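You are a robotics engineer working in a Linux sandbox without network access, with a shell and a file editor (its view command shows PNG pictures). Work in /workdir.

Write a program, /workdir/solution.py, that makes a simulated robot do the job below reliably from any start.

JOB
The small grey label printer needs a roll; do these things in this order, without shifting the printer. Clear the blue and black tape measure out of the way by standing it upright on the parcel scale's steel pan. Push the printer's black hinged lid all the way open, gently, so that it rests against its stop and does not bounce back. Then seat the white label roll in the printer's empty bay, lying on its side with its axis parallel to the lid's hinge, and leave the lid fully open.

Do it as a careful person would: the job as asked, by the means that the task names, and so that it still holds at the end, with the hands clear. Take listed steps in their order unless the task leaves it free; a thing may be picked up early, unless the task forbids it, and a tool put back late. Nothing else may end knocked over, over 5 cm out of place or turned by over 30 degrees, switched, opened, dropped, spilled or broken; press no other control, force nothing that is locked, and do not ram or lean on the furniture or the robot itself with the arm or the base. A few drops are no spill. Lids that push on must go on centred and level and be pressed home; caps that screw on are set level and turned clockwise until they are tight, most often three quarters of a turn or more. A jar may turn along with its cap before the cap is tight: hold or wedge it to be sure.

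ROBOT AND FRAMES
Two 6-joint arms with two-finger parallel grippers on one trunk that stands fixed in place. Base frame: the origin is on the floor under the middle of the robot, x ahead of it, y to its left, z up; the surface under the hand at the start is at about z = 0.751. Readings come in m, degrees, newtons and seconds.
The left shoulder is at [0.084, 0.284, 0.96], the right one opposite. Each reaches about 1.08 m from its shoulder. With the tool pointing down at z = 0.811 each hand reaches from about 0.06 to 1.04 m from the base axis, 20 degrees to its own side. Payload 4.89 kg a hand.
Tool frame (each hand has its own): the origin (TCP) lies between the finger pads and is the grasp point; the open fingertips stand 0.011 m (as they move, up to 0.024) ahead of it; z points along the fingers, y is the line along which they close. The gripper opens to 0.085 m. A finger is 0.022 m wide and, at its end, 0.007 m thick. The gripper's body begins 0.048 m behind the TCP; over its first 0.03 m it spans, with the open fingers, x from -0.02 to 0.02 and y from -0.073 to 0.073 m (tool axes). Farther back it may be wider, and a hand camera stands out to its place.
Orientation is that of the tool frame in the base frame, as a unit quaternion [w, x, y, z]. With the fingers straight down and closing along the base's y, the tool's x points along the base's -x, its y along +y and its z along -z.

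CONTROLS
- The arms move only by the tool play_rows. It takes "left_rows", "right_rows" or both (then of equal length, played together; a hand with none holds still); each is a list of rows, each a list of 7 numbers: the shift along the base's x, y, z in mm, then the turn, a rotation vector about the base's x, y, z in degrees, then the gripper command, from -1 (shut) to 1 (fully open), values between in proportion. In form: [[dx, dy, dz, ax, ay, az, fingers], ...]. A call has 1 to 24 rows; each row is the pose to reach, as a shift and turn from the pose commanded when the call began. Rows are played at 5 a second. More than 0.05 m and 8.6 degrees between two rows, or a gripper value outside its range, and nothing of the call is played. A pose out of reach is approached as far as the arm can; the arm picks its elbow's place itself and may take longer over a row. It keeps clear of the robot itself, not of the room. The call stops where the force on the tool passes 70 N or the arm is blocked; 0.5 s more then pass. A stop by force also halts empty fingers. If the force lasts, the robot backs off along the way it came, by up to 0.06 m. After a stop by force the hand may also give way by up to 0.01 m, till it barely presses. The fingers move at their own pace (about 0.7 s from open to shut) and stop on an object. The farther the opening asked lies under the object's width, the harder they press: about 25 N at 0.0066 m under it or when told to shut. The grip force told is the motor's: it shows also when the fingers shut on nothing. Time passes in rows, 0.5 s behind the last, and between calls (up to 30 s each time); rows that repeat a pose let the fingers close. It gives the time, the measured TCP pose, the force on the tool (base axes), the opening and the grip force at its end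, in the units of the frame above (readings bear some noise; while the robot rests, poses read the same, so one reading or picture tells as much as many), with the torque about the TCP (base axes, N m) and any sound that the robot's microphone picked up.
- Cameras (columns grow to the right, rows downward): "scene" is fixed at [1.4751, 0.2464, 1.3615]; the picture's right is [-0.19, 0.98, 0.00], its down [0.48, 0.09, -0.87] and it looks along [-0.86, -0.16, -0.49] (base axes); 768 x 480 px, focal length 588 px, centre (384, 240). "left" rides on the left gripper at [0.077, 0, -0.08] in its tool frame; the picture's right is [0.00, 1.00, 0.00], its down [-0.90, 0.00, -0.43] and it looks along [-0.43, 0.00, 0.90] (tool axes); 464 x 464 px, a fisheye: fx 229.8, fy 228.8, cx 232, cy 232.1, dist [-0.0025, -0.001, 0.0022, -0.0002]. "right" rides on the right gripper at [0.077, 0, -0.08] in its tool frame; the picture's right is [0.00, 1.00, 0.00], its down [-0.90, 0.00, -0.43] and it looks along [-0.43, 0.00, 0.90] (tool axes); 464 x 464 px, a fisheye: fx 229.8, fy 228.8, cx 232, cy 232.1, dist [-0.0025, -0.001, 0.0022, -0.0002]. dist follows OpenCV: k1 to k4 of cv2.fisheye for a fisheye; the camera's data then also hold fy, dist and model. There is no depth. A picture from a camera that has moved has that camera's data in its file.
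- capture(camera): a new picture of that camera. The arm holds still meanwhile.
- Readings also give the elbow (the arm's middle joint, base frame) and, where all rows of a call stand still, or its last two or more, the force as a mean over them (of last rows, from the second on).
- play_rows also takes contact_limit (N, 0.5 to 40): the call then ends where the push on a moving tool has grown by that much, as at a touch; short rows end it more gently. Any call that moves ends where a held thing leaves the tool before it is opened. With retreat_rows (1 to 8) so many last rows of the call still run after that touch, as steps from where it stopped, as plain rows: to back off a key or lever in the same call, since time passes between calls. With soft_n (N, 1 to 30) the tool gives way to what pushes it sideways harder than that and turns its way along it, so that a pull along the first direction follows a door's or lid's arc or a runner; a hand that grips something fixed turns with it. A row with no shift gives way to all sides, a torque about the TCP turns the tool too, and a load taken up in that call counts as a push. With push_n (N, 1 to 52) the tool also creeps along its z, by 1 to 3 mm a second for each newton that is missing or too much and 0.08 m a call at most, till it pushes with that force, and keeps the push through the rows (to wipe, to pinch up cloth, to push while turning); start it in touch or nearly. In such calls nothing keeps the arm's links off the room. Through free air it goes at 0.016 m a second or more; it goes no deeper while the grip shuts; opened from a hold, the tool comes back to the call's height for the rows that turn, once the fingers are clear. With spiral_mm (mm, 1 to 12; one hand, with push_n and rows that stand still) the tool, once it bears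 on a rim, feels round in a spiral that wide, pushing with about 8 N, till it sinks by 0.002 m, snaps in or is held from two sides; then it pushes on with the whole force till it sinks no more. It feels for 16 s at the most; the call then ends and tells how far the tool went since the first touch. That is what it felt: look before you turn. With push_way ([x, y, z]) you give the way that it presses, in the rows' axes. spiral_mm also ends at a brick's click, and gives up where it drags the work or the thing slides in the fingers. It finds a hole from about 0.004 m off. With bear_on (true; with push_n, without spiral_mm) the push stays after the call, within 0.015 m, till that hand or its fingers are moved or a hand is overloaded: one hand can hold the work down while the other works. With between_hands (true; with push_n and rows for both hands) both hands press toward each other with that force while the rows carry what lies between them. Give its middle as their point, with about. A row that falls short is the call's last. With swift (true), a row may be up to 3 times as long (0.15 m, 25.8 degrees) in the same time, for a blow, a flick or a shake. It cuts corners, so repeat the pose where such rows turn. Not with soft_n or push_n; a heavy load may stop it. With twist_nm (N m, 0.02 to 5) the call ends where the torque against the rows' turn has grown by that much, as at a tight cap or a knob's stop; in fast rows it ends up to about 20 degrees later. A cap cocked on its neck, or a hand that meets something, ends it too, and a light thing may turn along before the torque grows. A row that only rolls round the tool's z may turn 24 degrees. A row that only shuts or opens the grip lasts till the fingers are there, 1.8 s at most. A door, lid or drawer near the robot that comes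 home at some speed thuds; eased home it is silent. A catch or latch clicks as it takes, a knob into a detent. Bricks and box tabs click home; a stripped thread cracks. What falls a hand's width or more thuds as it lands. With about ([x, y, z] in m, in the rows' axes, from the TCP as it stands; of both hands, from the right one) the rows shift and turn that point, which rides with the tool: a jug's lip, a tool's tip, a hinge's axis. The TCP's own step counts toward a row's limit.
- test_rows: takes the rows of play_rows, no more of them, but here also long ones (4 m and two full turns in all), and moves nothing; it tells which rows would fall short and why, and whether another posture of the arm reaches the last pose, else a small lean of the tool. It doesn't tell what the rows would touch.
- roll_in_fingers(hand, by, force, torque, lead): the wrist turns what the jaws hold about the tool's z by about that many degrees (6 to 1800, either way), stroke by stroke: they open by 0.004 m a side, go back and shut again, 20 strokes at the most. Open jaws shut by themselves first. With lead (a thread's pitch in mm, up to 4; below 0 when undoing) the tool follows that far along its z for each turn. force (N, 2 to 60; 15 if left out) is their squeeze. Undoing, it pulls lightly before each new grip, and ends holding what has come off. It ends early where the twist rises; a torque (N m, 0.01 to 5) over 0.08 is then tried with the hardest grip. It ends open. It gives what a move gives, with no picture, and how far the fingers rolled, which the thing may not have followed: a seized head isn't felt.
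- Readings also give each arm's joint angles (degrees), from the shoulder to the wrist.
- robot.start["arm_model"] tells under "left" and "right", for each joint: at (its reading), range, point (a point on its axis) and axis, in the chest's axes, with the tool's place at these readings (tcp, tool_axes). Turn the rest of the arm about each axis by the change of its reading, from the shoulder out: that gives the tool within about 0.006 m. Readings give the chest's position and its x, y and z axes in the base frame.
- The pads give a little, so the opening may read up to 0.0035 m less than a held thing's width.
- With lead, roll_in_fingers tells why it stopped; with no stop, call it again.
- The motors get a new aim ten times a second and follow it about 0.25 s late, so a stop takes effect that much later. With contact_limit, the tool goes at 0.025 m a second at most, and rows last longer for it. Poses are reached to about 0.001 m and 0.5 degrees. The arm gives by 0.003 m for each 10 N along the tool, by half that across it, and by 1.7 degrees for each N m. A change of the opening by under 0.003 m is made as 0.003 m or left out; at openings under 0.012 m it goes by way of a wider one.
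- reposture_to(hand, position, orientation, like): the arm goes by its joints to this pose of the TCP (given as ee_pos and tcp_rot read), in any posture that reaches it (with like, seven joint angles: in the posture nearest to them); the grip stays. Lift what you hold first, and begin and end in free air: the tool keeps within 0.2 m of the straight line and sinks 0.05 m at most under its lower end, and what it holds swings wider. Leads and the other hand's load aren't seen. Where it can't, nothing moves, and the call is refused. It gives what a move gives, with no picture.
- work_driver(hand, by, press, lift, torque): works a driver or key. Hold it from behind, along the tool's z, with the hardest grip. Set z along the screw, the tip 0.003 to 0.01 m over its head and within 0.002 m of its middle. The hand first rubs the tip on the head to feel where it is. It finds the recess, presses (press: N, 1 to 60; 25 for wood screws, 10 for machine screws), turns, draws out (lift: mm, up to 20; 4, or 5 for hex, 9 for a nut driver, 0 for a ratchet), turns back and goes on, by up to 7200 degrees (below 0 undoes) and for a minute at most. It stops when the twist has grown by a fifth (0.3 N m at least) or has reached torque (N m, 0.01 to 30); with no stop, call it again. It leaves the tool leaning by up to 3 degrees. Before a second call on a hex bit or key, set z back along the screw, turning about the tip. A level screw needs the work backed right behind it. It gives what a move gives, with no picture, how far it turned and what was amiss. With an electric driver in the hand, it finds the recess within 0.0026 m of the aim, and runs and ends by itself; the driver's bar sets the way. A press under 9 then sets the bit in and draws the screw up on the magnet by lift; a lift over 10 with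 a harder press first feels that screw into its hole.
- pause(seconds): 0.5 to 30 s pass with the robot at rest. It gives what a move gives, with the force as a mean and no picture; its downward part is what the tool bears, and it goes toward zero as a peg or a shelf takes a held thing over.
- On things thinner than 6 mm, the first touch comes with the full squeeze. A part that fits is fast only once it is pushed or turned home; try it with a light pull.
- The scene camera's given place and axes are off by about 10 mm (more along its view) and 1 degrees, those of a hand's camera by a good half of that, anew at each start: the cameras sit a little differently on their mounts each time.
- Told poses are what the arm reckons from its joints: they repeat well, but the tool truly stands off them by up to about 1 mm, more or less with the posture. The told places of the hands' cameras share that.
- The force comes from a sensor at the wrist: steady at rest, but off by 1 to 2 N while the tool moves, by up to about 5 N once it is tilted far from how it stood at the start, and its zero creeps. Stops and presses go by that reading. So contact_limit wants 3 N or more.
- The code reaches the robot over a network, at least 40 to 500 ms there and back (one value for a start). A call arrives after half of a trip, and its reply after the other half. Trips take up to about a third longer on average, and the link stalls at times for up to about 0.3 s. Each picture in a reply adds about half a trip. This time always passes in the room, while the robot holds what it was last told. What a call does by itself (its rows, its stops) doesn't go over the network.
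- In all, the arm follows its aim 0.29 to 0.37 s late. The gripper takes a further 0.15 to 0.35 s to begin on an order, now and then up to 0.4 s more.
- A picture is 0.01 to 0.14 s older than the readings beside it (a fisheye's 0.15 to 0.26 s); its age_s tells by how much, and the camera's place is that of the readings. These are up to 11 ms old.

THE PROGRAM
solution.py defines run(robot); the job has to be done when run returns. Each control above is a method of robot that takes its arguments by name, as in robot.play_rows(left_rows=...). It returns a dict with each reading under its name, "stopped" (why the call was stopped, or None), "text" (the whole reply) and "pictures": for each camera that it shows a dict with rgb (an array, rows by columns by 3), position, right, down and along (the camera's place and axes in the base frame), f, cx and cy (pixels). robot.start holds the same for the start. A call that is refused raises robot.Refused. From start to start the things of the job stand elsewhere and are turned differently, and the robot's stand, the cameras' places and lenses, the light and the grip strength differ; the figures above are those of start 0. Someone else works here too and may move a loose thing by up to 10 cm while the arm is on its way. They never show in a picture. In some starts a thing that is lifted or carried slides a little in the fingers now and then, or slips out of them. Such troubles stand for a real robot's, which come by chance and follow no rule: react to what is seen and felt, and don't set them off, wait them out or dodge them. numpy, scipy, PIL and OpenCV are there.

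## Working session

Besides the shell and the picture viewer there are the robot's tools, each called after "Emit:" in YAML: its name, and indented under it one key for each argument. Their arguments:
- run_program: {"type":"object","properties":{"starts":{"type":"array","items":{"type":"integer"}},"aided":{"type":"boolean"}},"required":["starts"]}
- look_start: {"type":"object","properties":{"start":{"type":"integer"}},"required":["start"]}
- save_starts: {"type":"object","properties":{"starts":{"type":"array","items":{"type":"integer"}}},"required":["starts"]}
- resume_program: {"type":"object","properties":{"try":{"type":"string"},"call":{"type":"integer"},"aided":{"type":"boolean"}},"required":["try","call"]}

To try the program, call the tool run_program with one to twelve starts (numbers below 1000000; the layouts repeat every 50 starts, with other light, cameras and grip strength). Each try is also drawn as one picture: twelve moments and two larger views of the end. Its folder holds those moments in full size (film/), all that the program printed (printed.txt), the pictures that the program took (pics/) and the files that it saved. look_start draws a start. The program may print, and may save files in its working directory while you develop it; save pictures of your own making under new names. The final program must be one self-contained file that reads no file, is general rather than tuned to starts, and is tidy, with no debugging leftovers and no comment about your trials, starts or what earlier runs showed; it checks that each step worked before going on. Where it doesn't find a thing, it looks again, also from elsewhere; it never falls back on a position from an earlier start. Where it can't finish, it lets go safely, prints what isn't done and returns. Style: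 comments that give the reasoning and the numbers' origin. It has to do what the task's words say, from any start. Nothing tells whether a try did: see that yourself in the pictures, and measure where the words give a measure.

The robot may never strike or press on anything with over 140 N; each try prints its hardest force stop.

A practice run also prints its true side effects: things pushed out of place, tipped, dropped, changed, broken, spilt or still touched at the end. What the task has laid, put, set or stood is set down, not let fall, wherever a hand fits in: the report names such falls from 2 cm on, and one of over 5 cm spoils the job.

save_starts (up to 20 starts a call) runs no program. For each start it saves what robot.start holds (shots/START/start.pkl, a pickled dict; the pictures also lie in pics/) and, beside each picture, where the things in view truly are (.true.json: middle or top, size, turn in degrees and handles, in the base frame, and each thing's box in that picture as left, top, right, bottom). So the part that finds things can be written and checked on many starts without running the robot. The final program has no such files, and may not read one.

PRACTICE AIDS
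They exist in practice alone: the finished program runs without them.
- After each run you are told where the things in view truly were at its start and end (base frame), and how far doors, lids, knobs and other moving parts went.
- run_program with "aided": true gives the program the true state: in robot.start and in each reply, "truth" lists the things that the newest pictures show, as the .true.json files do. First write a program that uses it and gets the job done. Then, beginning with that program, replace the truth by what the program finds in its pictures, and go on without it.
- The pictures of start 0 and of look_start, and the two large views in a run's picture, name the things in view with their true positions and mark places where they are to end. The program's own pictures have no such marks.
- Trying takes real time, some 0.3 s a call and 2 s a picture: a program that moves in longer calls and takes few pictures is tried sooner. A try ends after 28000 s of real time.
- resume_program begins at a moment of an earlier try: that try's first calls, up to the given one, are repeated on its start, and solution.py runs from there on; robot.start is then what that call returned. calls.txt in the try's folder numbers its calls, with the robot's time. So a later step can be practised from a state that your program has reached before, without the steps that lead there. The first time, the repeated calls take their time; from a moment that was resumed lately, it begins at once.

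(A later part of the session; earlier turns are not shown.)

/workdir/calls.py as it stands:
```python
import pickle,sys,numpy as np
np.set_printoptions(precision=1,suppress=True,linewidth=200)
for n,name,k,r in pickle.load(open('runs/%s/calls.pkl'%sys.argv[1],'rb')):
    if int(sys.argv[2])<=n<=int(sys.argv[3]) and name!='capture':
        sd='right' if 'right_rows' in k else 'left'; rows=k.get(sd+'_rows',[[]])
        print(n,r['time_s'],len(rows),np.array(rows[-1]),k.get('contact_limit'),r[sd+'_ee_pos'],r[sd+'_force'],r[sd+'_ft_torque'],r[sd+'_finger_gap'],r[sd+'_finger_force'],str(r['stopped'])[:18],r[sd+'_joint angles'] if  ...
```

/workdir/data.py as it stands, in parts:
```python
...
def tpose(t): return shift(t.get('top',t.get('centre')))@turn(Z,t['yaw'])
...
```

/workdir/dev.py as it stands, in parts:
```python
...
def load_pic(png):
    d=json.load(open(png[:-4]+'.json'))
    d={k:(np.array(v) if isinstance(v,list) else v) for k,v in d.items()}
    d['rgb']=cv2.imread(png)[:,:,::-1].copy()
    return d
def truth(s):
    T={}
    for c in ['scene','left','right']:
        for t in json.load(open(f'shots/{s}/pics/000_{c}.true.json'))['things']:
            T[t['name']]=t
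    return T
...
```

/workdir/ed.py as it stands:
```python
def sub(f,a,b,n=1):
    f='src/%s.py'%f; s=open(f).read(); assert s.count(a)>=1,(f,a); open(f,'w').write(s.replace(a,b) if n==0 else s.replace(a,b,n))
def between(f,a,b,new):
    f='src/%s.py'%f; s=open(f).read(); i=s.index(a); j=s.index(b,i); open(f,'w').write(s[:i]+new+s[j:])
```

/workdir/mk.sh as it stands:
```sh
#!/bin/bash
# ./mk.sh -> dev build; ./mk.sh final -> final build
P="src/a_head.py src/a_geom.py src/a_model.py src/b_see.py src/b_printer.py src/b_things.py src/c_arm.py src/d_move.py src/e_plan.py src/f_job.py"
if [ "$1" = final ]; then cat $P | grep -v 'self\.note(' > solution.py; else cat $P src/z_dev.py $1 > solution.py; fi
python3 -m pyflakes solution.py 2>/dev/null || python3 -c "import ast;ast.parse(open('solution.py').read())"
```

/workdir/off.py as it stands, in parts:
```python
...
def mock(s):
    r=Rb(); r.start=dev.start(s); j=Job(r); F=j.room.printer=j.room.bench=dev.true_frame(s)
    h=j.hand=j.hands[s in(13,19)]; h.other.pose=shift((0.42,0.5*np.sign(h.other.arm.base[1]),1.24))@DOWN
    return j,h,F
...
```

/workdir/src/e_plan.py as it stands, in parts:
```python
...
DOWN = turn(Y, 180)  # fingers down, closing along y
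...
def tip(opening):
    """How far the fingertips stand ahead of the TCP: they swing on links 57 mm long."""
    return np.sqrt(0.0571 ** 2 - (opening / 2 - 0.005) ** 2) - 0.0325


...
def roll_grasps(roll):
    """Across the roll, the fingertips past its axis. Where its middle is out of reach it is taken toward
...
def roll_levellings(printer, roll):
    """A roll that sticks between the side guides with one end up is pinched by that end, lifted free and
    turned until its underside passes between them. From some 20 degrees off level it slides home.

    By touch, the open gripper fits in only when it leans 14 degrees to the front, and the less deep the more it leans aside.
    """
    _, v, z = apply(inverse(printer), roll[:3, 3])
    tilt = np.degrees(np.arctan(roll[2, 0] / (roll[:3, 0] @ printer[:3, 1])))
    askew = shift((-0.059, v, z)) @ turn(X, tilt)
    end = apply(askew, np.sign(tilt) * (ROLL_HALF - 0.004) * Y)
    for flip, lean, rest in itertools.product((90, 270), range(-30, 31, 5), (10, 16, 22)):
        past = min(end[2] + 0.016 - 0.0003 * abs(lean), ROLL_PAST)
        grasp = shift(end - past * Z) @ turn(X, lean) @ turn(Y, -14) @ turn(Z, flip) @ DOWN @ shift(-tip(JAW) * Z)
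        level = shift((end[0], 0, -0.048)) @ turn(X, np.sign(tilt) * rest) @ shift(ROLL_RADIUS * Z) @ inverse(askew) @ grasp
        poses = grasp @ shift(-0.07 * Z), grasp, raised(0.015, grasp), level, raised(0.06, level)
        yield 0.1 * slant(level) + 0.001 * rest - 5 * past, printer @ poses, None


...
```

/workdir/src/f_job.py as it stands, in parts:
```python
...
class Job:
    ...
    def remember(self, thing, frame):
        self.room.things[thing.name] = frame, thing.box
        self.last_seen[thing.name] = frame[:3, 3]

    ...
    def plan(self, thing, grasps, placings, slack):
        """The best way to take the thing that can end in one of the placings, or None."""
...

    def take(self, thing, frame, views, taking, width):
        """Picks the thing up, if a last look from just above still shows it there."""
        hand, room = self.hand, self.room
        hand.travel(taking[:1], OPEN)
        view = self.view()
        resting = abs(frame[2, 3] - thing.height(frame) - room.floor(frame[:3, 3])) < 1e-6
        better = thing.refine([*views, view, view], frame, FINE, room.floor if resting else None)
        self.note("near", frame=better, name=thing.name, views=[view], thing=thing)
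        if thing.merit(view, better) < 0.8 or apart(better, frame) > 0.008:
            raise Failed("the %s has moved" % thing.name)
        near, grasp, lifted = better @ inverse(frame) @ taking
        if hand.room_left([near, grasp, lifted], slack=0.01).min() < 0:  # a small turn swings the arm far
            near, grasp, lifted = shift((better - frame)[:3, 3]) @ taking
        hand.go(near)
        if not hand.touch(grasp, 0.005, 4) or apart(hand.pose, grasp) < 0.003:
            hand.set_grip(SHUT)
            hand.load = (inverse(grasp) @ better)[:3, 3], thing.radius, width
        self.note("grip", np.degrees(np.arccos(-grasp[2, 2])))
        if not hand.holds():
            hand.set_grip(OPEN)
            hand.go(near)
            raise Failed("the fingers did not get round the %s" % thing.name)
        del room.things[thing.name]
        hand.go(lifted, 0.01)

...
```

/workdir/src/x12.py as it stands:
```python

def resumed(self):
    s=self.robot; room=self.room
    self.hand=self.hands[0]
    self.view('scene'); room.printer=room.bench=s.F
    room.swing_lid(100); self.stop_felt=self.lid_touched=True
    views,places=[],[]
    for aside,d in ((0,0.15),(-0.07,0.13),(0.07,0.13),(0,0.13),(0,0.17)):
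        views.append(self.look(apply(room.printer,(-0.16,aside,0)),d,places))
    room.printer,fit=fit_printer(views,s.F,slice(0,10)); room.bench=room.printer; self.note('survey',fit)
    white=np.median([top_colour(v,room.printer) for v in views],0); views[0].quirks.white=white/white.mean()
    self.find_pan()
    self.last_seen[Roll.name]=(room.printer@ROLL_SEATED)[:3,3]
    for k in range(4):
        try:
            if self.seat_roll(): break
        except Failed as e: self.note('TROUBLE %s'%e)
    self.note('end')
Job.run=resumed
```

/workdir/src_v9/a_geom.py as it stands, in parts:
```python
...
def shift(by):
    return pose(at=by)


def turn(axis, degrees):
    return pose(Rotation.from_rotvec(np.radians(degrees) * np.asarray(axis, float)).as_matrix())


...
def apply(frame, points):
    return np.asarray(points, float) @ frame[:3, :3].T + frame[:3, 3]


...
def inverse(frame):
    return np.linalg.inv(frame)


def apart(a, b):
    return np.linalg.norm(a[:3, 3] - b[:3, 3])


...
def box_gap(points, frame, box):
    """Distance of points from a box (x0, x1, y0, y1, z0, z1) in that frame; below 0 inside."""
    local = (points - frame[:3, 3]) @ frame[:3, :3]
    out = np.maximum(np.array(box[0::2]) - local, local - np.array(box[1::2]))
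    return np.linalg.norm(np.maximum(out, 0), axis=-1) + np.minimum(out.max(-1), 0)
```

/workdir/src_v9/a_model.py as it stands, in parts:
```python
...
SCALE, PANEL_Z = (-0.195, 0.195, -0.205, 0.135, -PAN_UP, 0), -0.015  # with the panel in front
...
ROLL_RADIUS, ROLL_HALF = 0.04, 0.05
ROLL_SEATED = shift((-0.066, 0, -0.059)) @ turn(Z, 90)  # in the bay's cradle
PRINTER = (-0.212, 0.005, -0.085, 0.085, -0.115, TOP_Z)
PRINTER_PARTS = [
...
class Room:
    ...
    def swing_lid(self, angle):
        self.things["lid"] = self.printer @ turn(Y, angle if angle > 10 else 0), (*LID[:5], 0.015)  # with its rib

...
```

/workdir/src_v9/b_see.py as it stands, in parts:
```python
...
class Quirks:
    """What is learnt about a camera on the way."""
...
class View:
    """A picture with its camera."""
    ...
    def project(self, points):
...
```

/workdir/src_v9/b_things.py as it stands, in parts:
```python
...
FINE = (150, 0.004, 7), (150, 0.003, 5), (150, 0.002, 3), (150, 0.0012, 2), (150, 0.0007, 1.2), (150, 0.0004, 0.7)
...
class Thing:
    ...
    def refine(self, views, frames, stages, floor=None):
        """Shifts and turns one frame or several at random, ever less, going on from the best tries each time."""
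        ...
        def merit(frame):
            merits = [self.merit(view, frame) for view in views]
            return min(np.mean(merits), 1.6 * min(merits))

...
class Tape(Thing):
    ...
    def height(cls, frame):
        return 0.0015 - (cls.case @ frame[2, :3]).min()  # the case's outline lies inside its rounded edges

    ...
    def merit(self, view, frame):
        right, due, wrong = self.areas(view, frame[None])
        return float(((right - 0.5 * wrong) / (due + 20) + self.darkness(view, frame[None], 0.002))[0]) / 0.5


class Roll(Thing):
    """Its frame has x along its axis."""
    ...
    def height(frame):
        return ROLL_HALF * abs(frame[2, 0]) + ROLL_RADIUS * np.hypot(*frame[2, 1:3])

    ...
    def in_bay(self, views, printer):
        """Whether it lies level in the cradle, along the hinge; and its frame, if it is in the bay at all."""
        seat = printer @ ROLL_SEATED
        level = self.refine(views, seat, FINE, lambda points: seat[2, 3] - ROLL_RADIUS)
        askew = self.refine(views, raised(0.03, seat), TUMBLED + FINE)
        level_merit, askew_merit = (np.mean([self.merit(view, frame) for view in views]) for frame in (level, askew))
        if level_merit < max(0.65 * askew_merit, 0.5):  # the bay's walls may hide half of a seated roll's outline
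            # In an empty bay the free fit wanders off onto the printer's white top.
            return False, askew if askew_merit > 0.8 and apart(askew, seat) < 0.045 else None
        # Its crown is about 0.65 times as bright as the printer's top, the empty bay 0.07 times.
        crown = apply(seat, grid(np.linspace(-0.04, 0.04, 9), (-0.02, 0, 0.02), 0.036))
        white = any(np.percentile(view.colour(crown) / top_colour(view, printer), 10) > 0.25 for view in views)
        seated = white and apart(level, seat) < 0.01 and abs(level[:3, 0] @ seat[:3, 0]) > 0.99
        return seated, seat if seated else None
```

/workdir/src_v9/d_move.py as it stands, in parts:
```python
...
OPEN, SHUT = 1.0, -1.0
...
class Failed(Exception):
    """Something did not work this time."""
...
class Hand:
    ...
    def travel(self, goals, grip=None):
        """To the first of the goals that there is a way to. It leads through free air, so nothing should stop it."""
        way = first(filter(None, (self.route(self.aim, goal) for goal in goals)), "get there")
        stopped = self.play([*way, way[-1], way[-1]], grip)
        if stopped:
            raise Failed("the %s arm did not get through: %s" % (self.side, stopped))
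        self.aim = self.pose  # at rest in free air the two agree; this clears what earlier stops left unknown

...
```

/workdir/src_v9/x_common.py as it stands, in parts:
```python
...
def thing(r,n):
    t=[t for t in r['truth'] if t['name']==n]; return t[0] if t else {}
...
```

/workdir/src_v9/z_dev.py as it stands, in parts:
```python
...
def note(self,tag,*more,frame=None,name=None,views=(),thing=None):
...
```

```bash
cd /workdir && d=$(basename $(ls -d runs/050*)); python3 calls.py $d 28 37; ls runs/$d/pics | grep png | tr '\n' ' '; python3 - <<'E'
from PIL import Image
import glob
d=glob.glob('/workdir/runs/050*')[0]
fs=sorted(glob.glob(d+'/pics/*_left.png'))
fs=fs[-12:-9]
im=Image.new('RGB',(464*3,464))
for i,k in enumerate(fs): im.paste(Image.open(k),(464*(i%3),464*(i//3)))
im.save('/workdir/m.png')
E
```

```text
28 479.4 10 [  80.    21.5 -113.    22.7   15.1  -32.5    1. ] None [0.8968, 0.1486, 0.9225] [0.2, -1.7, 0.1] [0.24, 0.01, 0.09] 0.0846 0.0 None 
29 483.8 18 [ 20.   27.1 -61.7  -0.    0.    0.2   1. ] 5.0 [0.9155, 0.1738, 0.8661] [-0.2, -1.4, 0.7] [0.31, 0.08, 0.1] 0.085 0.8 stopped in row 18  
30 485.6 6 [ 1.3  1.9 -5.3 -0.  -0.3  0.   1. ] 5.5 [0.917, 0.1751, 0.8621] [-0.1, -2.4, 3.2] [0.21, 0.18, 0.13] 0.085 0.9 None 
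31 487.5 4 [ 0.  0.  0.  0.  0.  0. -1.] None [0.9158, 0.175, 0.8613] [-2.0, -3.1, 0.4] [0.2, 0.06, 0.05] 0.0823 38.5 None 
32 489.0 4 [ 0.  0. 15.  0.  0.  0. -1.] 6.0 [0.9167, 0.175, 0.8762] [-0.3, -1.8, -2.1] [0.28, 0.05, 0.07] 0.0819 36.9 None 
33 490.4 3 [ -0.6  -7.   -5.1 -16.6   1.5   0.   -1. ] 6.0 [0.9159, 0.172, 0.8781] [-0.4, -0.7, -1.3] [0.15, 0.01, 0.04] 0.0815 35.0 stopped in row 3 ( 
34 492.1 9 [ 0.3 -3.3 -7.3 -7.9  1.2 -0.2 -1. ] 6.5 [0.9159, 0.1709, 0.8779] [-0.2, -1.6, 0.5] [0.08, 0.11, 0.05] 0.0815 34.6 stopped in row 6 ( 
35 493.9 4 [0. 0. 0. 0. 0. 0. 1.] None [0.9164, 0.172, 0.8769] [0.6, -1.4, 0.2] [0.2, 0.09, 0.1] 0.085 0.1 None 
36 495.8 6 [ 0.  0. 60.  0.  0.  0.  1.] None [0.9162, 0.1721, 0.9372] [0.5, -0.8, 0.1] [0.13, 0.07, 0.06] 0.085 0.1 None 
37 499.9 15 [-45.9 -33.2 112.1   7.   12.6 -51.8   1. ] None [0.8706, 0.1388, 1.0485] [0.5, -0.6, 0.1] [0.1, 0.05, 0.04] 0.085 0.0 None 
191_left.png 192_scene.png 194_left.png 197_left.png 199_left.png 202_left.png 205_left.png 207_left.png 210_left.png 212_left.png 215_left.png 218_left.png 220_left.png 232_left.png 235_left.png 237_left.png 239_left.png 243_left.png 245_left.png 248_left.png 250_left.png 252_left.png 256_left.png 258_left.png 261_left.png 263_left.png 265_left.png 269_left.png 
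```

View /workdir/m.png

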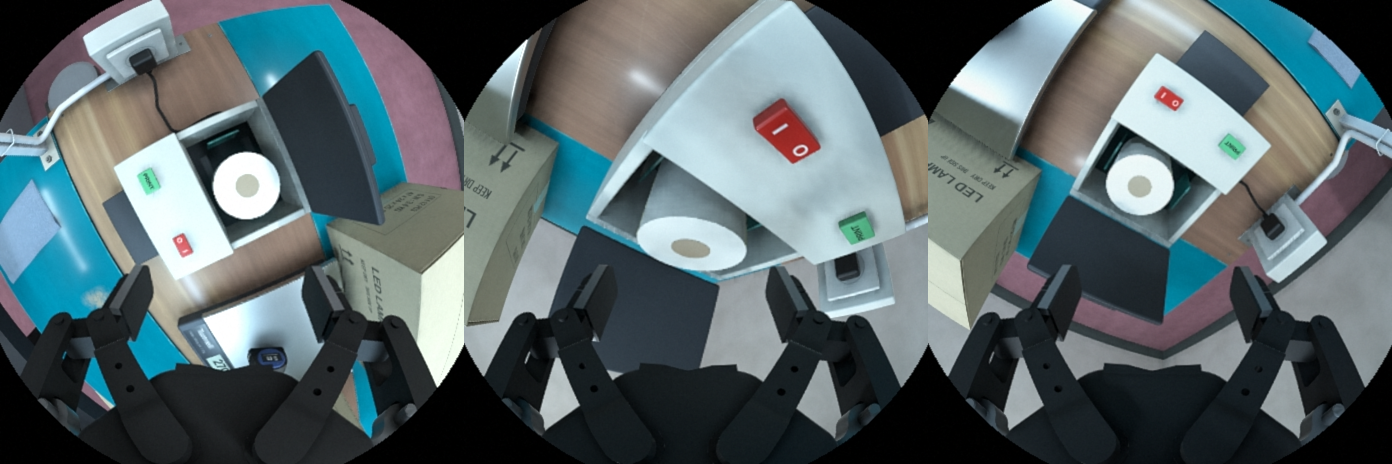

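```bash
cd /workdir && sed -n 38,191p src/b_things.py; sed -n 1,75p src/b_see.py; cat data.py
```

```text
    return angles[np.argmin(brighter + 0.5 * np.mean(face > 0.55 * np.median(top_colour(view, printer)), 1))]


class Thing:
    """A loose thing, found by trying out frames for its model in the pictures.

    Each kind tells which pixels have its colour and how high its middle rests, rates frames against
    each other, and gives a frame its merit, where 1 is just good enough. floor tells the height of
    what lies under a point; without it the thing may hang or lean in any way.
    """

    axis = np.zeros(3)  # about which a turn changes nothing, if it has one

    def refine(self, views, frames, stages, floor=None):
        """Shifts and turns one frame or several at random, ever less, going on from the best tries each time."""
        dice = np.random.default_rng(0)
        frames = frames.reshape(-1, 4, 4)
        for count, spread, swing in stages:
            tries = frames[np.arange(count) % len(frames)]
            shifts, turns = dice.normal(size=(2, count, 3)) * (np.arange(count) >= len(frames))[:, None]
            tries[:, :3, 3] += spread * shifts
            turns, idle = swing * turns * (Z if floor else 1), tries[:, :3, :3] @ self.axis
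            turns -= idle * (idle * turns).sum(1, keepdims=True)
            tries[:, :3, :3] = Rotation.from_rotvec(turns, degrees=True).as_matrix() @ tries[:, :3, :3]
            if floor:
                tries[:, 2, 3] = floor(tries[:, :3, 3]) + self.height(frames[0])
            frames = tries[np.argsort(-sum(self.rate(view, tries, spread) for view in views))[:6 + count // 70]]
        return frames[0]

    def seeds(self, views, floor, around, within):
        """Points in space at which all views show a patch of its colour and of about its size."""
        steps = np.arange(-within - 0.06, within + 0.06, 0.004)
        points = np.stack(np.meshgrid(steps, steps, [0.04] if len(views) == 1 else np.arange(0.03, 0.14, 0.015)), -1)
        near = np.linalg.norm(points[..., :2], axis=-1) < within
        points[..., :2] += around[:2]
        points[..., 2] += floor(points)
        patch = np.inf
        for view in views:
            pixels = view.project(points)
            plan = view.sample(pixels, self.colour(view)) * view.inside(pixels)
            patch = np.minimum(patch, ndimage.gaussian_filter(plan, (4, 4, 0)) - ndimage.gaussian_filter(plan, (12, 12, 0)))
        peaks = (patch == ndimage.maximum_filter(patch, (15, 15, 5))) & (patch > max(1e-3, 0.1 * patch[near].max())) & near
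        return points[peaks][np.argsort(-patch[peaks])[:6 // len(views)]]

    def spot(self, views, floor, around, within):
        """Its frame, if the views show it no farther than that from a point; else None."""
        seeds = self.seeds(views, floor, around, within)

        def merit(frame):
            merits = [self.merit(view, frame) for view in views]
            return min(np.mean(merits), 1.6 * min(merits))

        def rating(frame):
            return sum(self.rate(view, frame[None], 0.002)[0] for view in views)

        frames = [self.refine(views, shift(seed) @ rest, ROUGH, floor) for seed in seeds for rest in self.rests]
        frames = [self.refine(views, frame, FINE, floor) for frame in sorted(frames, key=merit)[-3:]]
        if len(views) == 1:
            return max((f for f in frames if merit(f) >= 0.8), key=merit, default=None)
        found = [(rating(f), f) for f in frames]
        for seed in seeds:
            leaning = self.refine(views, shift(seed), TUMBLED)
            leaning = self.refine(views, max((self.refine(views, leaning @ twin, TWIN) for twin in self.twins), key=rating), FINE)
            found.append((0.85 * rating(leaning), leaning))  # free to move in more ways, it has to fit clearly better
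        return max((f for f in found if merit(f[1]) >= 1), key=lambda f: f[0], default=(0, None))[1]


class Tape(Thing):
    """Its frame has x along its length toward the hook, y through its faces and z up from its foot.

    The black case is round above and square below. Each face bears a blue disc of 54 mm, one
    with a black label, one with a steel clip; a blue slider sits on the rim.
    """

    name, radius = "tape measure", 0.047
    box = (-0.036, 0.036, -0.017, 0.017, -TAPE_FOOT, TAPE_FOOT)
    rests = np.eye(4), turn(X, 90), turn(X, -90), turn(Y, 101), turn(Y, -101)  # on its foot, a face or a flank
    twins = [turn(Y, pitch) @ turn(Z, flip) for pitch in range(0, 360, 30) for flip in (0, 180)]
    case = np.array([(0.034 * np.cos(a) - 0.001, y, 0.0445 * np.sin(a) - 0.012) for y in (-0.015, 0.015) for a in ROUND[:13]]
                    + [(x, y, -0.032) for y in (-0.015, 0.015) for x in (-0.035, 0.033)])

    def __init__(self):
        step, skin = 0.0045, []  # patches: place, normal times area, and whether blue or black
        for x, z, side in itertools.product(*[step * np.arange(-7, 8)] * 2, (-1, 1)):
            label = side < 0 and abs(x) < 0.0195 and abs(z) < 0.0115
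            clip = side > 0 and abs(x) < 0.01 and z > -0.02
            if np.hypot(x, z) < 0.032:
                skin.append((x, 0.017 * side, z, *(side * step ** 2 * Y), np.hypot(x, z) < 0.0272 and not (label or clip)))
        for angle, y in itertools.product(range(-176, 180, 8), step * np.arange(-2.5, 3)):
            out, slider = apply(turn(Y, angle), Z), 30 < angle < 57 and abs(y) < 0.008
            skin.append((*((0.035 if slider else 0.032) * out + y * Y), *(step ** 2 * out), slider))
        for angle, side in itertools.product(range(0, 360, 10), (-1, 1)):  # the discs' bevels show even edge-on
            out = apply(turn(Y, angle), Z)
            skin.append((*(0.026 * out + 0.017 * side * Y), *(step ** 2 * (0.3 * out + 0.6 * side * Y)), True))
        skin = np.array(skin)
        self.points, self.normals, self.blue = skin[:, :3] - 0.0015 * X, skin[:, 3:6], skin[:, 6] > 0

    @classmethod
    def height(cls, frame):
        return 0.0015 - (cls.case @ frame[2, :3]).min()  # the case's outline lies inside its rounded edges

    @staticmethod
    @functools.lru_cache(maxsize=4)
    def colour(view):
        """How surely each pixel is its blue: the measure is about 0.3 there, and under 0.1 on grey and on the cyan mat."""
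        red, green, blue = np.moveaxis(view.smooth / view.quirks.white, -1, 0)
        return np.interp((blue - green - 0.3 * abs(green - red)) / (blue + 15), (0.11, 0.22), (0, 1))

    def areas(self, view, frames):
        """Pixels that should be blue and are; that should be blue; and that should be black but are blue."""
        points = placed(frames, self.points)
        sight, pixels = view.eye - points, view.project(points)
        facing = (self.normals @ frames[:, :3, :3].transpose(0, 2, 1) * sight).sum(-1)
        area = np.maximum(facing, 0) * view.focal[0] ** 2 / np.linalg.norm(sight, axis=-1) ** 3 * view.inside(pixels)
        blue = area * view.sample(pixels, self.colour(view))
        return blue[:, self.blue].sum(1), area[:, self.blue].sum(1), blue[:, ~self.blue].sum(1)

    def darkness(self, view, frames, margin):
        return -outline_contrast(view, view.smooth[..., 1], placed(frames, self.case), margin)

    def rate(self, view, frames, spread):
        right, due, wrong = self.areas(view, frames)
        unit_area = 0.0005 * (view.focal[0] / np.linalg.norm(frames[0, :3, 3] - view.eye)) ** 2
        return (2 * right - 0.7 * due - 0.5 * wrong) / unit_area + 3 * self.darkness(view, frames, spread)

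    def merit(self, view, frame):
        right, due, wrong = self.areas(view, frame[None])
        return float(((right - 0.5 * wrong) / (due + 20) + self.darkness(view, frame[None], 0.002))[0]) / 0.5


class Roll(Thing):
    """Its frame has x along its axis."""

    name, radius, axis = "roll", 0.064, X
    box = (-ROLL_HALF, ROLL_HALF, -ROLL_RADIUS, ROLL_RADIUS, -ROLL_RADIUS, ROLL_RADIUS)
    rests = np.eye(4), turn(Y, 90)
    twins = np.eye(4), turn(Y, 90), turn(Z, 90)
    rims = np.array([(x, ROLL_RADIUS * np.cos(a), ROLL_RADIUS * np.sin(a)) for x in (-ROLL_HALF, ROLL_HALF) for a in ROUND])

    @staticmethod
    def height(frame):
        return ROLL_HALF * abs(frame[2, 0]) + ROLL_RADIUS * np.hypot(*frame[2, 1:3])

    @staticmethod
    @functools.lru_cache(maxsize=4)
    def colour(view):
        return view.smooth.min(-1)

    def rate(self, view, frames, spread):
        return outline_contrast(view, self.colour(view), placed(frames, self.rims), spread)

    def merit(self, view, frame):
        return float(self.rate(view, frame[None], 0.002)[0]) / 0.3


# ---------------------------------------------------------------- pictures

class Quirks:
    """What is learnt about a camera on the way."""

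    def __init__(self):
        self.mount = np.zeros(6)  # how it sits off its told place: turn and shift, in its own axes
        self.white = np.ones(3)  # the colour that it gives to white


class View:
    """A picture with its camera."""

    def __init__(self, picture, quirks):
        self.quirks = quirks
        self.rgb = np.asarray(picture["rgb"], np.float32)
        self.smooth = cv2.GaussianBlur(self.rgb, (0, 0), 0.8)
        axes = np.array([picture[k] for k in ("right", "down", "along")]).T
        self.told = pose(Rotation.from_matrix(axes).as_matrix(), picture["position"])
        self.focal = np.array([picture["f"], picture.get("fy", picture["f"])])
        self.centre = np.array([picture["cx"], picture["cy"]]) - 0.5
        self.dist = picture["dist"] if picture.get("model") == "fisheye" else None

    @property
    def camera(self):
        mount = self.quirks.mount
        return self.told @ pose(Rotation.from_rotvec(mount[:3]).as_matrix(), mount[3:])

    @property
    def eye(self):
        return self.camera[:3, 3]

    def _stretch(self, angle):
        return 1 + sum(k * angle ** (2 * n + 2) for n, k in enumerate(self.dist))

    def project(self, points):
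        camera = self.camera
        local = (points - camera[:3, 3]) @ camera[:3, :3]
        if self.dist is None:
            scale = 1 / np.maximum(local[..., 2:], 1e-3)
        else:
            off = np.linalg.norm(local[..., :2], axis=-1, keepdims=True) + 1e-12
            angle = np.arctan2(off, local[..., 2:])
            scale = angle * self._stretch(angle) / off
        return self.centre + self.focal * scale * local[..., :2]

    def rays(self, pixels):
        flat = (np.asarray(pixels, float) - self.centre) / self.focal
        off = np.linalg.norm(flat, axis=-1, keepdims=True) + 1e-12
        angle = np.arctan(off) if self.dist is None else off / self._stretch(off / self._stretch(off))
        return np.concatenate([flat / off * np.sin(angle), np.cos(angle)], -1) @ self.camera[:3, :3].T

    def on_level(self, pixels, height):
        """Where the pixels' rays meet the level plane at that height."""
        rays, eye = self.rays(pixels), self.eye
        return eye + rays * (height - eye[2]) / np.minimum(rays[..., 2:], -1e-3)

    def inside(self, pixels):
        """Whether the pixels show the room, and neither the lens's rim nor the gripper."""
        rows, columns = self.rgb.shape[:2]
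        ok = (pixels > 1).all(-1) & (pixels < (columns - 2, rows - 2)).all(-1)
        if self.dist is None:
            return ok
        across, down = np.moveaxis((pixels - self.centre) / self.focal, -1, 0)
        gripper = down > np.where(abs(across) > 0.3, 0.17, 0.63)  # the open fingers, and the palm between them
        return ok & ~gripper & (np.hypot(across, down) < 1.03)

    def sample(self, pixels, image=None):
        image = self.smooth if image is None else image
        at = np.moveaxis(pixels[..., ::-1], -1, 0)
        if image.ndim == 2:
            return ndimage.map_coordinates(image, at, order=1, mode="nearest")
        return np.stack([self.sample(pixels, image[..., k]) for k in range(image.shape[2])], -1)

from off import *
import os
def run_views(folder):
    L=pickle.load(open(folder+'/log.pkl','rb')); fs=sorted(f for f in glob.glob(folder+'/pics/*.png') if '/000_' not in f)
    assert len(fs)==len(L),(len(fs),len(L))
    last={}; out=[]
    for l in L: q=last[l['camera']]=Quirks(); q.mount=l['mount']; q.white=l.get('white',q.white)
    for f,l in zip(fs,L):
        v=View(dev.load_pic(f),last[l['camera']]); v.name=l['camera']; v.log=l; v.file=f; out.append(v)
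    return out
def tpose(t): return shift(t.get('top',t.get('centre')))@turn(Z,t['yaw'])
def vortho(v,F,a,b,res):
    A,B=np.meshgrid(np.arange(*a,res),np.arange(*b,res)[::-1]); P=apply(F,np.stack([A,B,0*A],-1))
    uv=v.project(P).astype(np.float32); return cv2.remap(v.rgb[:,:,::-1].copy(),uv[...,0],uv[...,1],cv2.INTER_CUBIC).clip(0,255)
```

```bash
cd /workdir && sed -n 76,125p src/b_see.py; grep -n "^ROUGH\|^FINE\|^TUMBLED\|^TWIN\|^ROUND" src/*.py; cat > t96.py <<'E'
from t83 import *
def one(s):
    j,h,F=mock(s); T=dev.truth(s); room=j.room
    h.pose=h.aim=shift((0.5,0.2*np.sign(h.arm.base[1]),1.15))@DOWN
    room.pan=tpose(T['scale platter']); room.things['scale']=room.pan,SCALE; room.swing_lid(100)
    out=[s]
    for v in (-0.013,0.0):
        roll=F@shift((-0.066,v,-0.035))@turn(Y,90); j.remember(j.roll,roll); G=list(roll_grasps(roll))
        for slack in (0,0.007):
            p=j.plan(j.roll,G,roll_stopovers,slack)
            if p: break
        if not p: out.append('NONE'); continue
        P=inverse(F)@p[0][1]; out.append('s%d z%s y%s tips%s down%.0f'%(1000*slack,P[:3,2].round(2),P[:3,1].round(1),apply(P,tip(0.08)*Z).round(3),np.degrees(np.arccos(-p[2][1][2,2]))))
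    return out
with Pool(2) as p:
    for l in p.imap(one,(0,4,5,13,14,27,35)): print(*l)
E
./mk.sh; python3 t96.py
```

```text
    def colour(self, points):
        return self.sample(self.project(points))

    def tint(self, channel):
        """How far that colour channel stands over the other two, as a share of it."""
        image = self.smooth / self.quirks.white
        return (image[..., channel] - np.delete(image, channel, -1).max(-1)) / (image[..., channel] + 15)


def blobs(mask, least):
    """The middles and areas (pixels) of the convex hulls of the mask's patches."""
    found = []
    for outline in cv2.findContours(mask.astype(np.uint8), cv2.RETR_LIST, cv2.CHAIN_APPROX_NONE)[0]:
        m = cv2.moments(cv2.convexHull(outline))
        if m["m00"] >= least and cv2.contourArea(outline, oriented=True) <= 0:  # not a hole
            found.append((np.array([m["m10"], m["m01"]]) / m["m00"], m["m00"]))
    return found


def grid(xs, ys, z):
    return np.array([(x, y, z) for x in xs for y in ys])


def contrast(view, image, inner, outer):
    """By what share the image is brighter at the inner points than at the outer ones; 0 where out of sight."""
    pixels = view.project(np.array([inner, outer]))
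    levels = view.sample(pixels, image)
    return (levels[0] - levels[1]) / (levels.max(0) + 40) * view.inside(pixels[1])


def find_edge(view, image, points, darkward, reach):
    """Near each of a row of points: the pixel where the image falls most steeply, going darkward.

    Also tells which of them are sure, and the image's level on the bright side.
    """
    pixels = view.project(points)
    normal = unit(np.gradient(pixels, axis=0)[:, ::-1] * (1, -1))
    normal *= np.sign(((view.project(points + 0.001 * darkward) - pixels) * normal).sum(-1, keepdims=True))
    offsets = np.arange(-reach - 1, reach + 1.01, 0.25)
    track = pixels[:, None] + offsets[:, None] * normal[:, None]
    level = view.sample(track, image)
    fall = -4 * ndimage.gaussian_filter1d(level, 2.5, axis=1, order=1, mode="nearest")
    peak = fall.argmax(1)
    sure = (fall.max(1) > 0.035 * level[:, 0] + 1) & (abs(offsets[peak]) < reach) & view.inside(track).all(1)
    return track[np.arange(len(peak)), peak], sure, level[:, 0]


def line_misses(view, ends, pixels):
    """By how many pixels these lie off the straight line through the two points."""
    return view.rays(pixels) @ unit(np.cross(*(ends - view.eye))) * view.focal[0]
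src/b_things.py:5:ROUND = np.radians(np.arange(0, 360, 15))
src/b_things.py:7:ROUGH = (500, 0.016, 180), (150, 0.008, 14), (150, 0.005, 9), (150, 0.003, 5)
src/b_things.py:8:TUMBLED = (5000, 0.014, 100), (2000, 0.008, 25), (1500, 0.005, 15), (1000, 0.004, 10), (500, 0.003, 7)
src/b_things.py:9:TWIN = (100, 0.002, 8), (100, 0.002, 6), (100, 0.0015, 4)
src/b_things.py:10:FINE = (150, 0.004, 7), (150, 0.003, 5), (150, 0.002, 3), (150, 0.0012, 2), (150, 0.0007, 1.2), (150, 0.0004, 0.7)
0 s0 z[ 0.38  0.32 -0.87] y[-0.6  0.8 -0. ] tips[-0.06  -0.008 -0.012] down60 s0 z[ 0.35  0.35 -0.87] y[-0.7  0.7 -0. ] tips[-0.061  0.005 -0.012] down60
4 s0 z[ 0.38  0.32 -0.87] y[-0.6  0.8 -0. ] tips[-0.06  -0.008 -0.012] down60 s0 z[ 0.35  0.35 -0.87] y[-0.7  0.7 -0. ] tips[-0.061  0.005 -0.012] down60
5 s0 z[ 0.38  0.32 -0.87] y[-0.6  0.8 -0. ] tips[-0.06  -0.008 -0.012] down60 s0 z[ 0.35  0.35 -0.87] y[-0.7  0.7 -0. ] tips[-0.061  0.005 -0.012] down60
13 s0 z[ 0.41  0.29 -0.87] y[-0.6  0.8 -0. ] tips[-0.06  -0.009 -0.012] down60 s0 z[ 0.35 -0.35 -0.87] y[0.7 0.7 0. ] tips[-0.061 -0.005 -0.012] down60
14 s0 z[ 0.38  0.32 -0.87] y[-0.6  0.8 -0. ] tips[-0.06  -0.008 -0.012] down60 s0 z[ 0.35  0.35 -0.87] y[-0.7  0.7 -0. ] tips[-0.061  0.005 -0.012] down60
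27 s0 z[ 0.38  0.32 -0.87] y[-0.6  0.8 -0. ] tips[-0.06  -0.008 -0.012] down60 s0 z[ 0.35  0.35 -0.87] y[-0.7  0.7 -0. ] tips[-0.061  0.005 -0.012] down60
35 s0 z[ 0.38  0.32 -0.87] y[-0.6  0.8 -0. ] tips[-0.06  -0.008 -0.012] down60 s0 z[ 0.35  0.35 -0.87] y[-0.7  0.7 -0. ] tips[-0.061  0.005 -0.012] down60
```

```bash
cd /workdir && sed -n 1,37p src/b_things.py; cat > t97.py <<'E'
from data import *
np.set_printoptions(precision=4,suppress=True,linewidth=200)
f=glob.glob('runs/050*')[0]
L=pickle.load(open(f+'/log.pkl','rb')); fs=sorted(glob.glob(f+'/pics/*.png'))[-len(L):]
V={}
for p,l in zip(fs,L):
    q=Quirks(); q.mount=L[-1]['mount']; q.white=L[-1]['white']; v=View(dev.load_pic(p),q); v.log=l; V[l['n']]=v
F=L[-1]['printer']; R=Roll(); tc=L[-1]['truth']['label roll']; print(tc)
if __name__=='__main__':
    ims=[]
    ns=(38,41,43,48)
    s,fr=R.in_bay([V[n] for n in ns[:3]],F); print((inverse(F)@fr)[:3].T)
    for n in ns:
        v=V[n]; im=cv2.resize(v.rgb[:,:,::-1].astype(np.uint8),None,fx=3,fy=3,interpolation=cv2.INTER_CUBIC)
        for G,col in((fr,(0,0,255)),(shift(tc['centre'])@turn(Y,90),(0,200,0))):
            for p in v.project(apply(G,R.rims)): cv2.circle(im,tuple((3*p+1).astype(int).tolist()),2,col,-1)
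        c=(3*v.project(fr[:3,3])).astype(int); im=cv2.copyMakeBorder(im,300,300,300,300,0)[c[1]+20:c[1]+580,c[0]+100:c[0]+500]; ims.append(im)
    cv2.imwrite('m.png',np.hstack(ims))
E
python3 t97.py
```

```text
# ---------------------------------------------------------------- finding the loose things and the lid

ROUND = np.radians(np.arange(0, 360, 15))
# Stages of a search: how many tries, and how far they scatter (m, degrees).
ROUGH = (500, 0.016, 180), (150, 0.008, 14), (150, 0.005, 9), (150, 0.003, 5)
TUMBLED = (5000, 0.014, 100), (2000, 0.008, 25), (1500, 0.005, 15), (1000, 0.004, 10), (500, 0.003, 7)
TWIN = (100, 0.002, 8), (100, 0.002, 6), (100, 0.0015, 4)
FINE = (150, 0.004, 7), (150, 0.003, 5), (150, 0.002, 3), (150, 0.0012, 2), (150, 0.0007, 1.2), (150, 0.0004, 0.7)


def corners(box):
    return np.array(list(itertools.product(box[0:2], box[2:4], box[4:6])))


def outline_contrast(view, image, bodies, margin):
    """For each convex body (given by its corners): the contrast across its outline, a margin (m) to either side."""
    rays = bodies - view.eye
    middle = rays.mean(1, keepdims=True)
    ahead, distance = unit(middle), np.linalg.norm(middle, axis=-1, keepdims=True)
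    rays = rays * distance / np.maximum((rays * ahead).sum(-1, keepdims=True), 0.01)
    right = unit(np.cross(view.camera[:3, 1], ahead))
    ways = np.cos(ROUND)[:, None] * right + np.sin(ROUND)[:, None] * np.cross(ahead, right)
    hull = np.take_along_axis(rays, (ways @ rays.transpose(0, 2, 1)).argmax(-1)[..., None], 1)
    sides = np.roll(hull, -1, 1) - hull
    points = view.eye + hull + np.linspace(0.1, 0.9, 4)[:, None, None, None] * sides
    outward = unit(np.cross(sides, ahead)) * np.maximum(margin, 1.5 * distance / view.focal[0])  # edges are 3 pixels soft
    return np.average(contrast(view, image, points - outward, points + outward).mean(0), 1, np.linalg.norm(sides, axis=-1))


def lid_angle(view, printer):
    """The angle at which the lid's outline is darkest and greyest against its surroundings, and its face nowhere white."""
    angles, image = np.arange(0, LID_STOP + 6, 0.5), view.smooth / view.quirks.white
    frames = np.array([printer @ turn(Y, angle) for angle in angles])
    face = view.colour(placed(frames, grid(np.linspace(-0.11, -0.01, 9), np.linspace(-0.078, 0.078, 13), 0))).min(-1)
    brighter = outline_contrast(view, 2 * image.max(-1) - image.min(-1), placed(frames, corners(LID)), 0.003)
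{'name': 'label roll', 'centre': [0.903, 0.133, 0.824], 'size': [0.1, 0.08, 0.08], 'yaw': 22.0, 'tilt': 90, 'foot_top_z': [0.774, 0.874]}
[[-0.2105  0.0026  0.9776]
 [-0.8891 -0.4162 -0.1903]
 [ 0.4064 -0.9093  0.09  ]
 [-0.0643 -0.0128 -0.0327]]
```

View /workdir/m.png

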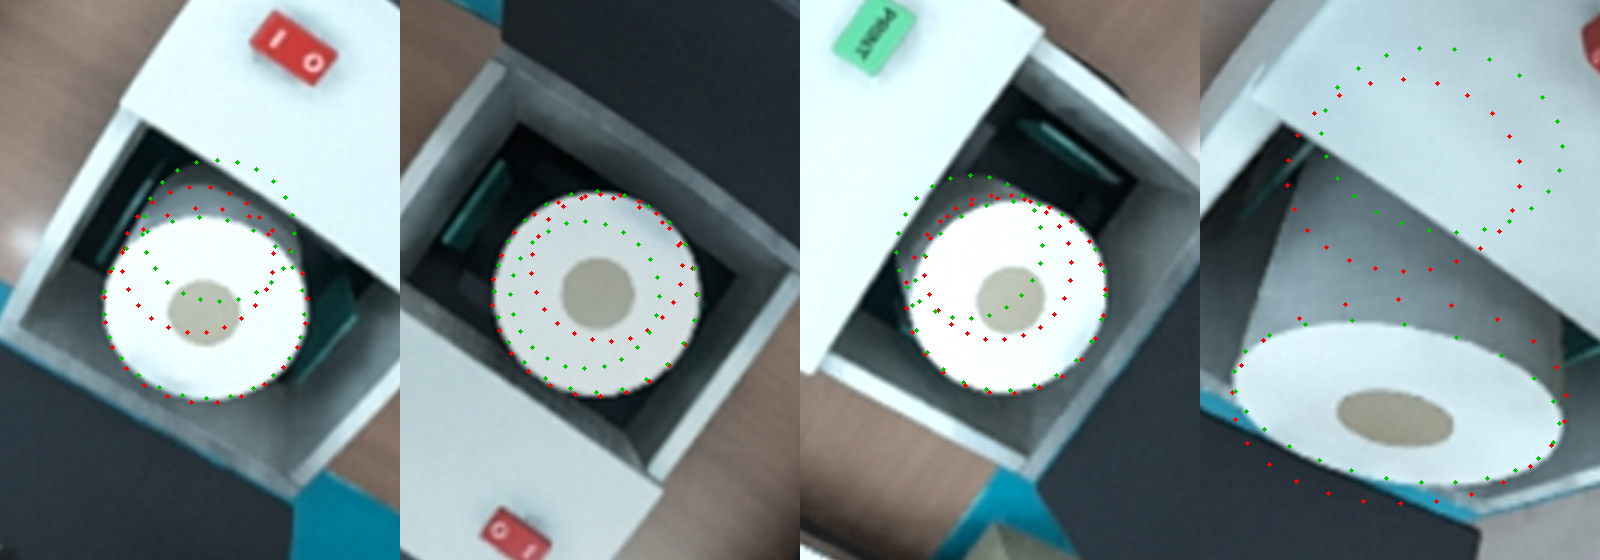

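```bash
cd /workdir && cat > e_tmp.py <<'E'
from ed import *
sub('a_model','''ROLL_SEATED = shift((-0.066, 0, -0.059)) @ turn(Z, 90)  # in the bay's cradle
''','''ROLL_SEATED, RAILS_Z = shift((-0.066, 0, -0.059)) @ turn(Z, 90), -0.085  # in the bay's cradle; the tops of that cradle's rails
''')
sub('b_things','''            # In an empty bay the free fit''','''            if abs(askew[2, 0]) > 0.95:  # on end, only its bright top shows well, which leaves the free fit leaning
                askew = self.refine(views, shift(askew[:3, 3]) @ self.rests[1], FINE, lambda points: printer[2, 3] + RAILS_Z)
            # In an empty bay the free fit''')
between('f_job','    def take(self','        near, grasp, lifted = better @','''    def last_look(self, thing, frame, views):
        """Its frame as seen from just above, if it is still where the views showed it."""
        view, floor = self.view(), self.room.floor
        resting = abs(frame[2, 3] - thing.height(frame) - floor(frame[:3, 3])) < 1e-6
        better = thing.refine([*views, view, view], frame, FINE, floor if resting else None)
        self.note("near", frame=better, name=thing.name, views=[view], thing=thing)
        if thing.merit(view, better) < 0.8 or apart(better, frame) > 0.008:
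            raise Failed("the %s has moved" % thing.name)
        return better

    def take(self, thing, frame, views, taking, width):
        hand, room = self.hand, self.room
        hand.travel(taking[:1], OPEN)
        hidden = box_gap(frame[:3, 3], room.printer, PRINTER) < -0.02  # by the bay's walls, from so near
        better = frame if hidden else self.last_look(thing, frame, views)
''')
sub('e_plan','''From some 20 degrees off level it slides home.
''','''From some 20 degrees off level it slides home.
    If it swings down in the pinch instead, it comes to stand on end, which offers a hold to take it out by.
''')
E
python3 e_tmp.py; ./mk.sh src/x12.py
```

```text
(no output)
```

Emit:
resume_program:
  try: "046_start44"
  call: 156
  aided: true

```text
start 44: the program ran to its end; ended at 659 s after 85 calls; force stops 0; side effects: none; picture: runs/051_start44/film.png
truly, at the start (base frame, m): tape measure middle [0.915, 0.144, 0.898], turned -95.0 degrees; scale platter top [0.835, -0.243, 0.802], turned -98.0 degrees; printer lid middle [0.913, 0.145, 0.859], turned to -0.0 degrees (shut 0.0, open 100.0); label roll middle [0.392, -0.007, 0.781], turned -18.0 degrees; bench lamp switch middle [0.563, 0.414, 1.134], turned to 8.0 degrees (shut -8.0, open 8.0); cleaning rag middle [0.428, 0.31, 0.742], its own corners [[0.293, 0.368, 0.742], [0.294, 0.365, 0.743], [0.554, 0.377, 0.743], [0.554, 0.379, 0.742]], 52% lying open; print button middle [0.805, 0.2, 0.868], slid to -0.0 (shut 0.0, open 0.003); daylight lamp box middle [0.523, -0.363, 0.854], turned -95.0 degrees; printer switch middle [0.797, 0.11, 0.868], turned to -8.0 degrees (shut -8.0, open 8.0)
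truly, at the end (base frame, m): tape measure middle [0.784, -0.184, 0.835], turned 144.0 degrees; scale platter top [0.835, -0.243, 0.802], turned -98.0 degrees; printer lid middle [0.986, 0.139, 0.92], turned to 99.7 degrees (shut 0.0, open 100.0); label roll middle [0.91, 0.152, 0.8], turned 85.0 degrees; printer switch middle [0.797, 0.11, 0.868], turned to -8.0 degrees (shut -8.0, open 8.0); print button middle [0.804, 0.2, 0.868], slid to -0.0 (shut 0.0, open 0.003); label printer middle [0.831, 0.152, 0.804], turned -95.0 degrees; long carton flap middle [0.597, -0.69, 1.043], turned to 120.0 degrees (shut 0.0, open 120.0); label printer cord middle [0.885, 0.297, 0.752]; label printer plug middle [0.877, 0.386, 0.814], turned -5.0 degrees; daylight lamp box middle [0.509, -0.497, 0.854], turned -90.0 degrees; short carton flap middle [0.768, -0.44, 1.038], turned to 120.0 degrees (shut 0.0, open 120.0); daylight lamp box middle [0.5, -0.632, 0.854], turned -99.0 degrees; daylight lamp box middle [0.523, -0.363, 0.854], turned -95.0 degrees; long carton flap middle [1.06, -0.27, 0.989], turned to -0.2 degrees (shut 0.0, open 120.0); parcel scale middle [0.805, -0.238, 0.773], turned -98.0 degrees
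truly, parts that move: printer lid turns from 0 (shut) to 100 (open) degrees: -0 at the start, -0 to 100 on the way, 99.7 at the end; bench lamp switch turns from -8 (shut) to 8 (open) degrees: 8 at the start, 8 to 8 on the way, 8 at the end; print button slides from 0 (shut) to 3 (open) mm: -0 at the start, -0 to -0 on the way, -0 at the end; printer switch turns from -8 (shut) to 8 (open) degrees: -8 at the start, -8 to -8 on the way, -8 at the end; long carton flap turns from 0 (shut) to 120 (open) degrees: 120 at the start, 120 to 120 on the way, 120 at the end; short carton flap turns from 0 (shut) to 120 (open) degrees: 120 at the start, 120 to 120 on the way, 120 at the end; long carton flap turns from 0 (shut) to 120 (open) degrees: -0.2 at the start, -0.2 to -0.2 on the way, -0.2 at the end; long carton flap turns from 0 (shut) to 120 (open) degrees: 120 at the start, 120 to 120 on the way, 120 at the end
```

```bash
cd /workdir && grep -v " check " runs/051*/notes.txt | cut -c1-170
```

```text
#13 0s survey err at rib [ 0.2 -0.9  1.3] -0.09 lid 100.0 293
#15 0s pan scal at [-0.111 -0.385 -0.057] up [0. 0. 1.] merit [] err [-7.5 -5.5  1.3] 2.0 tilt None 0.5492
#18 0s pan scal at [-0.104 -0.397 -0.057] up [0. 0. 1.] merit [] err [4.  2.6 1.3] -2.0 tilt None 0.5585
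#25 0s bay roll at [-0.068 -0.    -0.031] up [-1.  0. -1.] merit [1.8  0.86 1.7 ] err [ 1.4 -1.6  2.9] 0.4 tilt 89 0
#30 486s in lid 100.0 [0. 0. 0.] [0. 0. 0.] F [-1.1 -2.1  1.4] gap 0.085 0.0007
#32 489s level lid 100.0 [0. 0. 0.] [0. 0. 0.] F [ 0.2 -1.9 -2. ] gap 0.0815 0.0008
#34 492s level lid 100.0 [0. 0. 0.] [0. 0. 0.] F [-1.8 -1.9  0.9] gap 0.0811 0.0073
#43 0s bay roll at [-0.074 -0.013 -0.035] up [-1.  0.  0.] merit [1.25 2.   1.36] err [ 0.2 -0.6  1.3] -4.6 tilt 90 0
#50 538s grip lid 100.0 [0. 0. 0.] [0. 0. 0.] F [ 0.5 -0.3  1.4] gap 0.0796 24.0
#55 565s down lid 100.0 [0. 0. 0.] [0. 0. 0.] F [-2.1 -4.4 -3.3] gap 0.0796 -0.001
#61 0s glimpse roll at [-0.378  0.02  -0.078] up [0. 0. 1.] merit [1.64] err [-0.8  0.1  2.3] -0.3 tilt 113
#66 0s found roll at [-0.378  0.021 -0.078] up [0. 0. 1.] merit [1.63 1.71 1.66] err [-0.5  0.6  2.3] -0.4 tilt 113
#68 0s near roll at [-0.378  0.02  -0.078] up [0. 0. 1.] merit [1.57] err [-0.8  0.6  2.3] -0.3 tilt 113
#71 606s grip lid 100.0 [0. 0. 0.] [0. 0. 0.] F [-0.  -0.7  2.9] gap 0.0796 12.9859
   #76 ['stopped in row 11 (left hand): the held thing left the tool']
#78 640s TROUBLE the load has slipped out of the fingers lid 99.7 [0. 0. 0.] [-1.  0.  0.] F [ 0.9 -0.9  0.3] gap 0.085
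#85 0s bay roll at [-0.066  0.    -0.059] up [0. 0. 1.] merit [-0.06  1.02  0.67] err [-6.4  1.   1.3] 0.3 tilt 147 1
#85 0s end lid 99.7 [0. 0. 0.] [-1.  0.  0.] F [ 0.4 -0.8  0.5] gap 0.085
```

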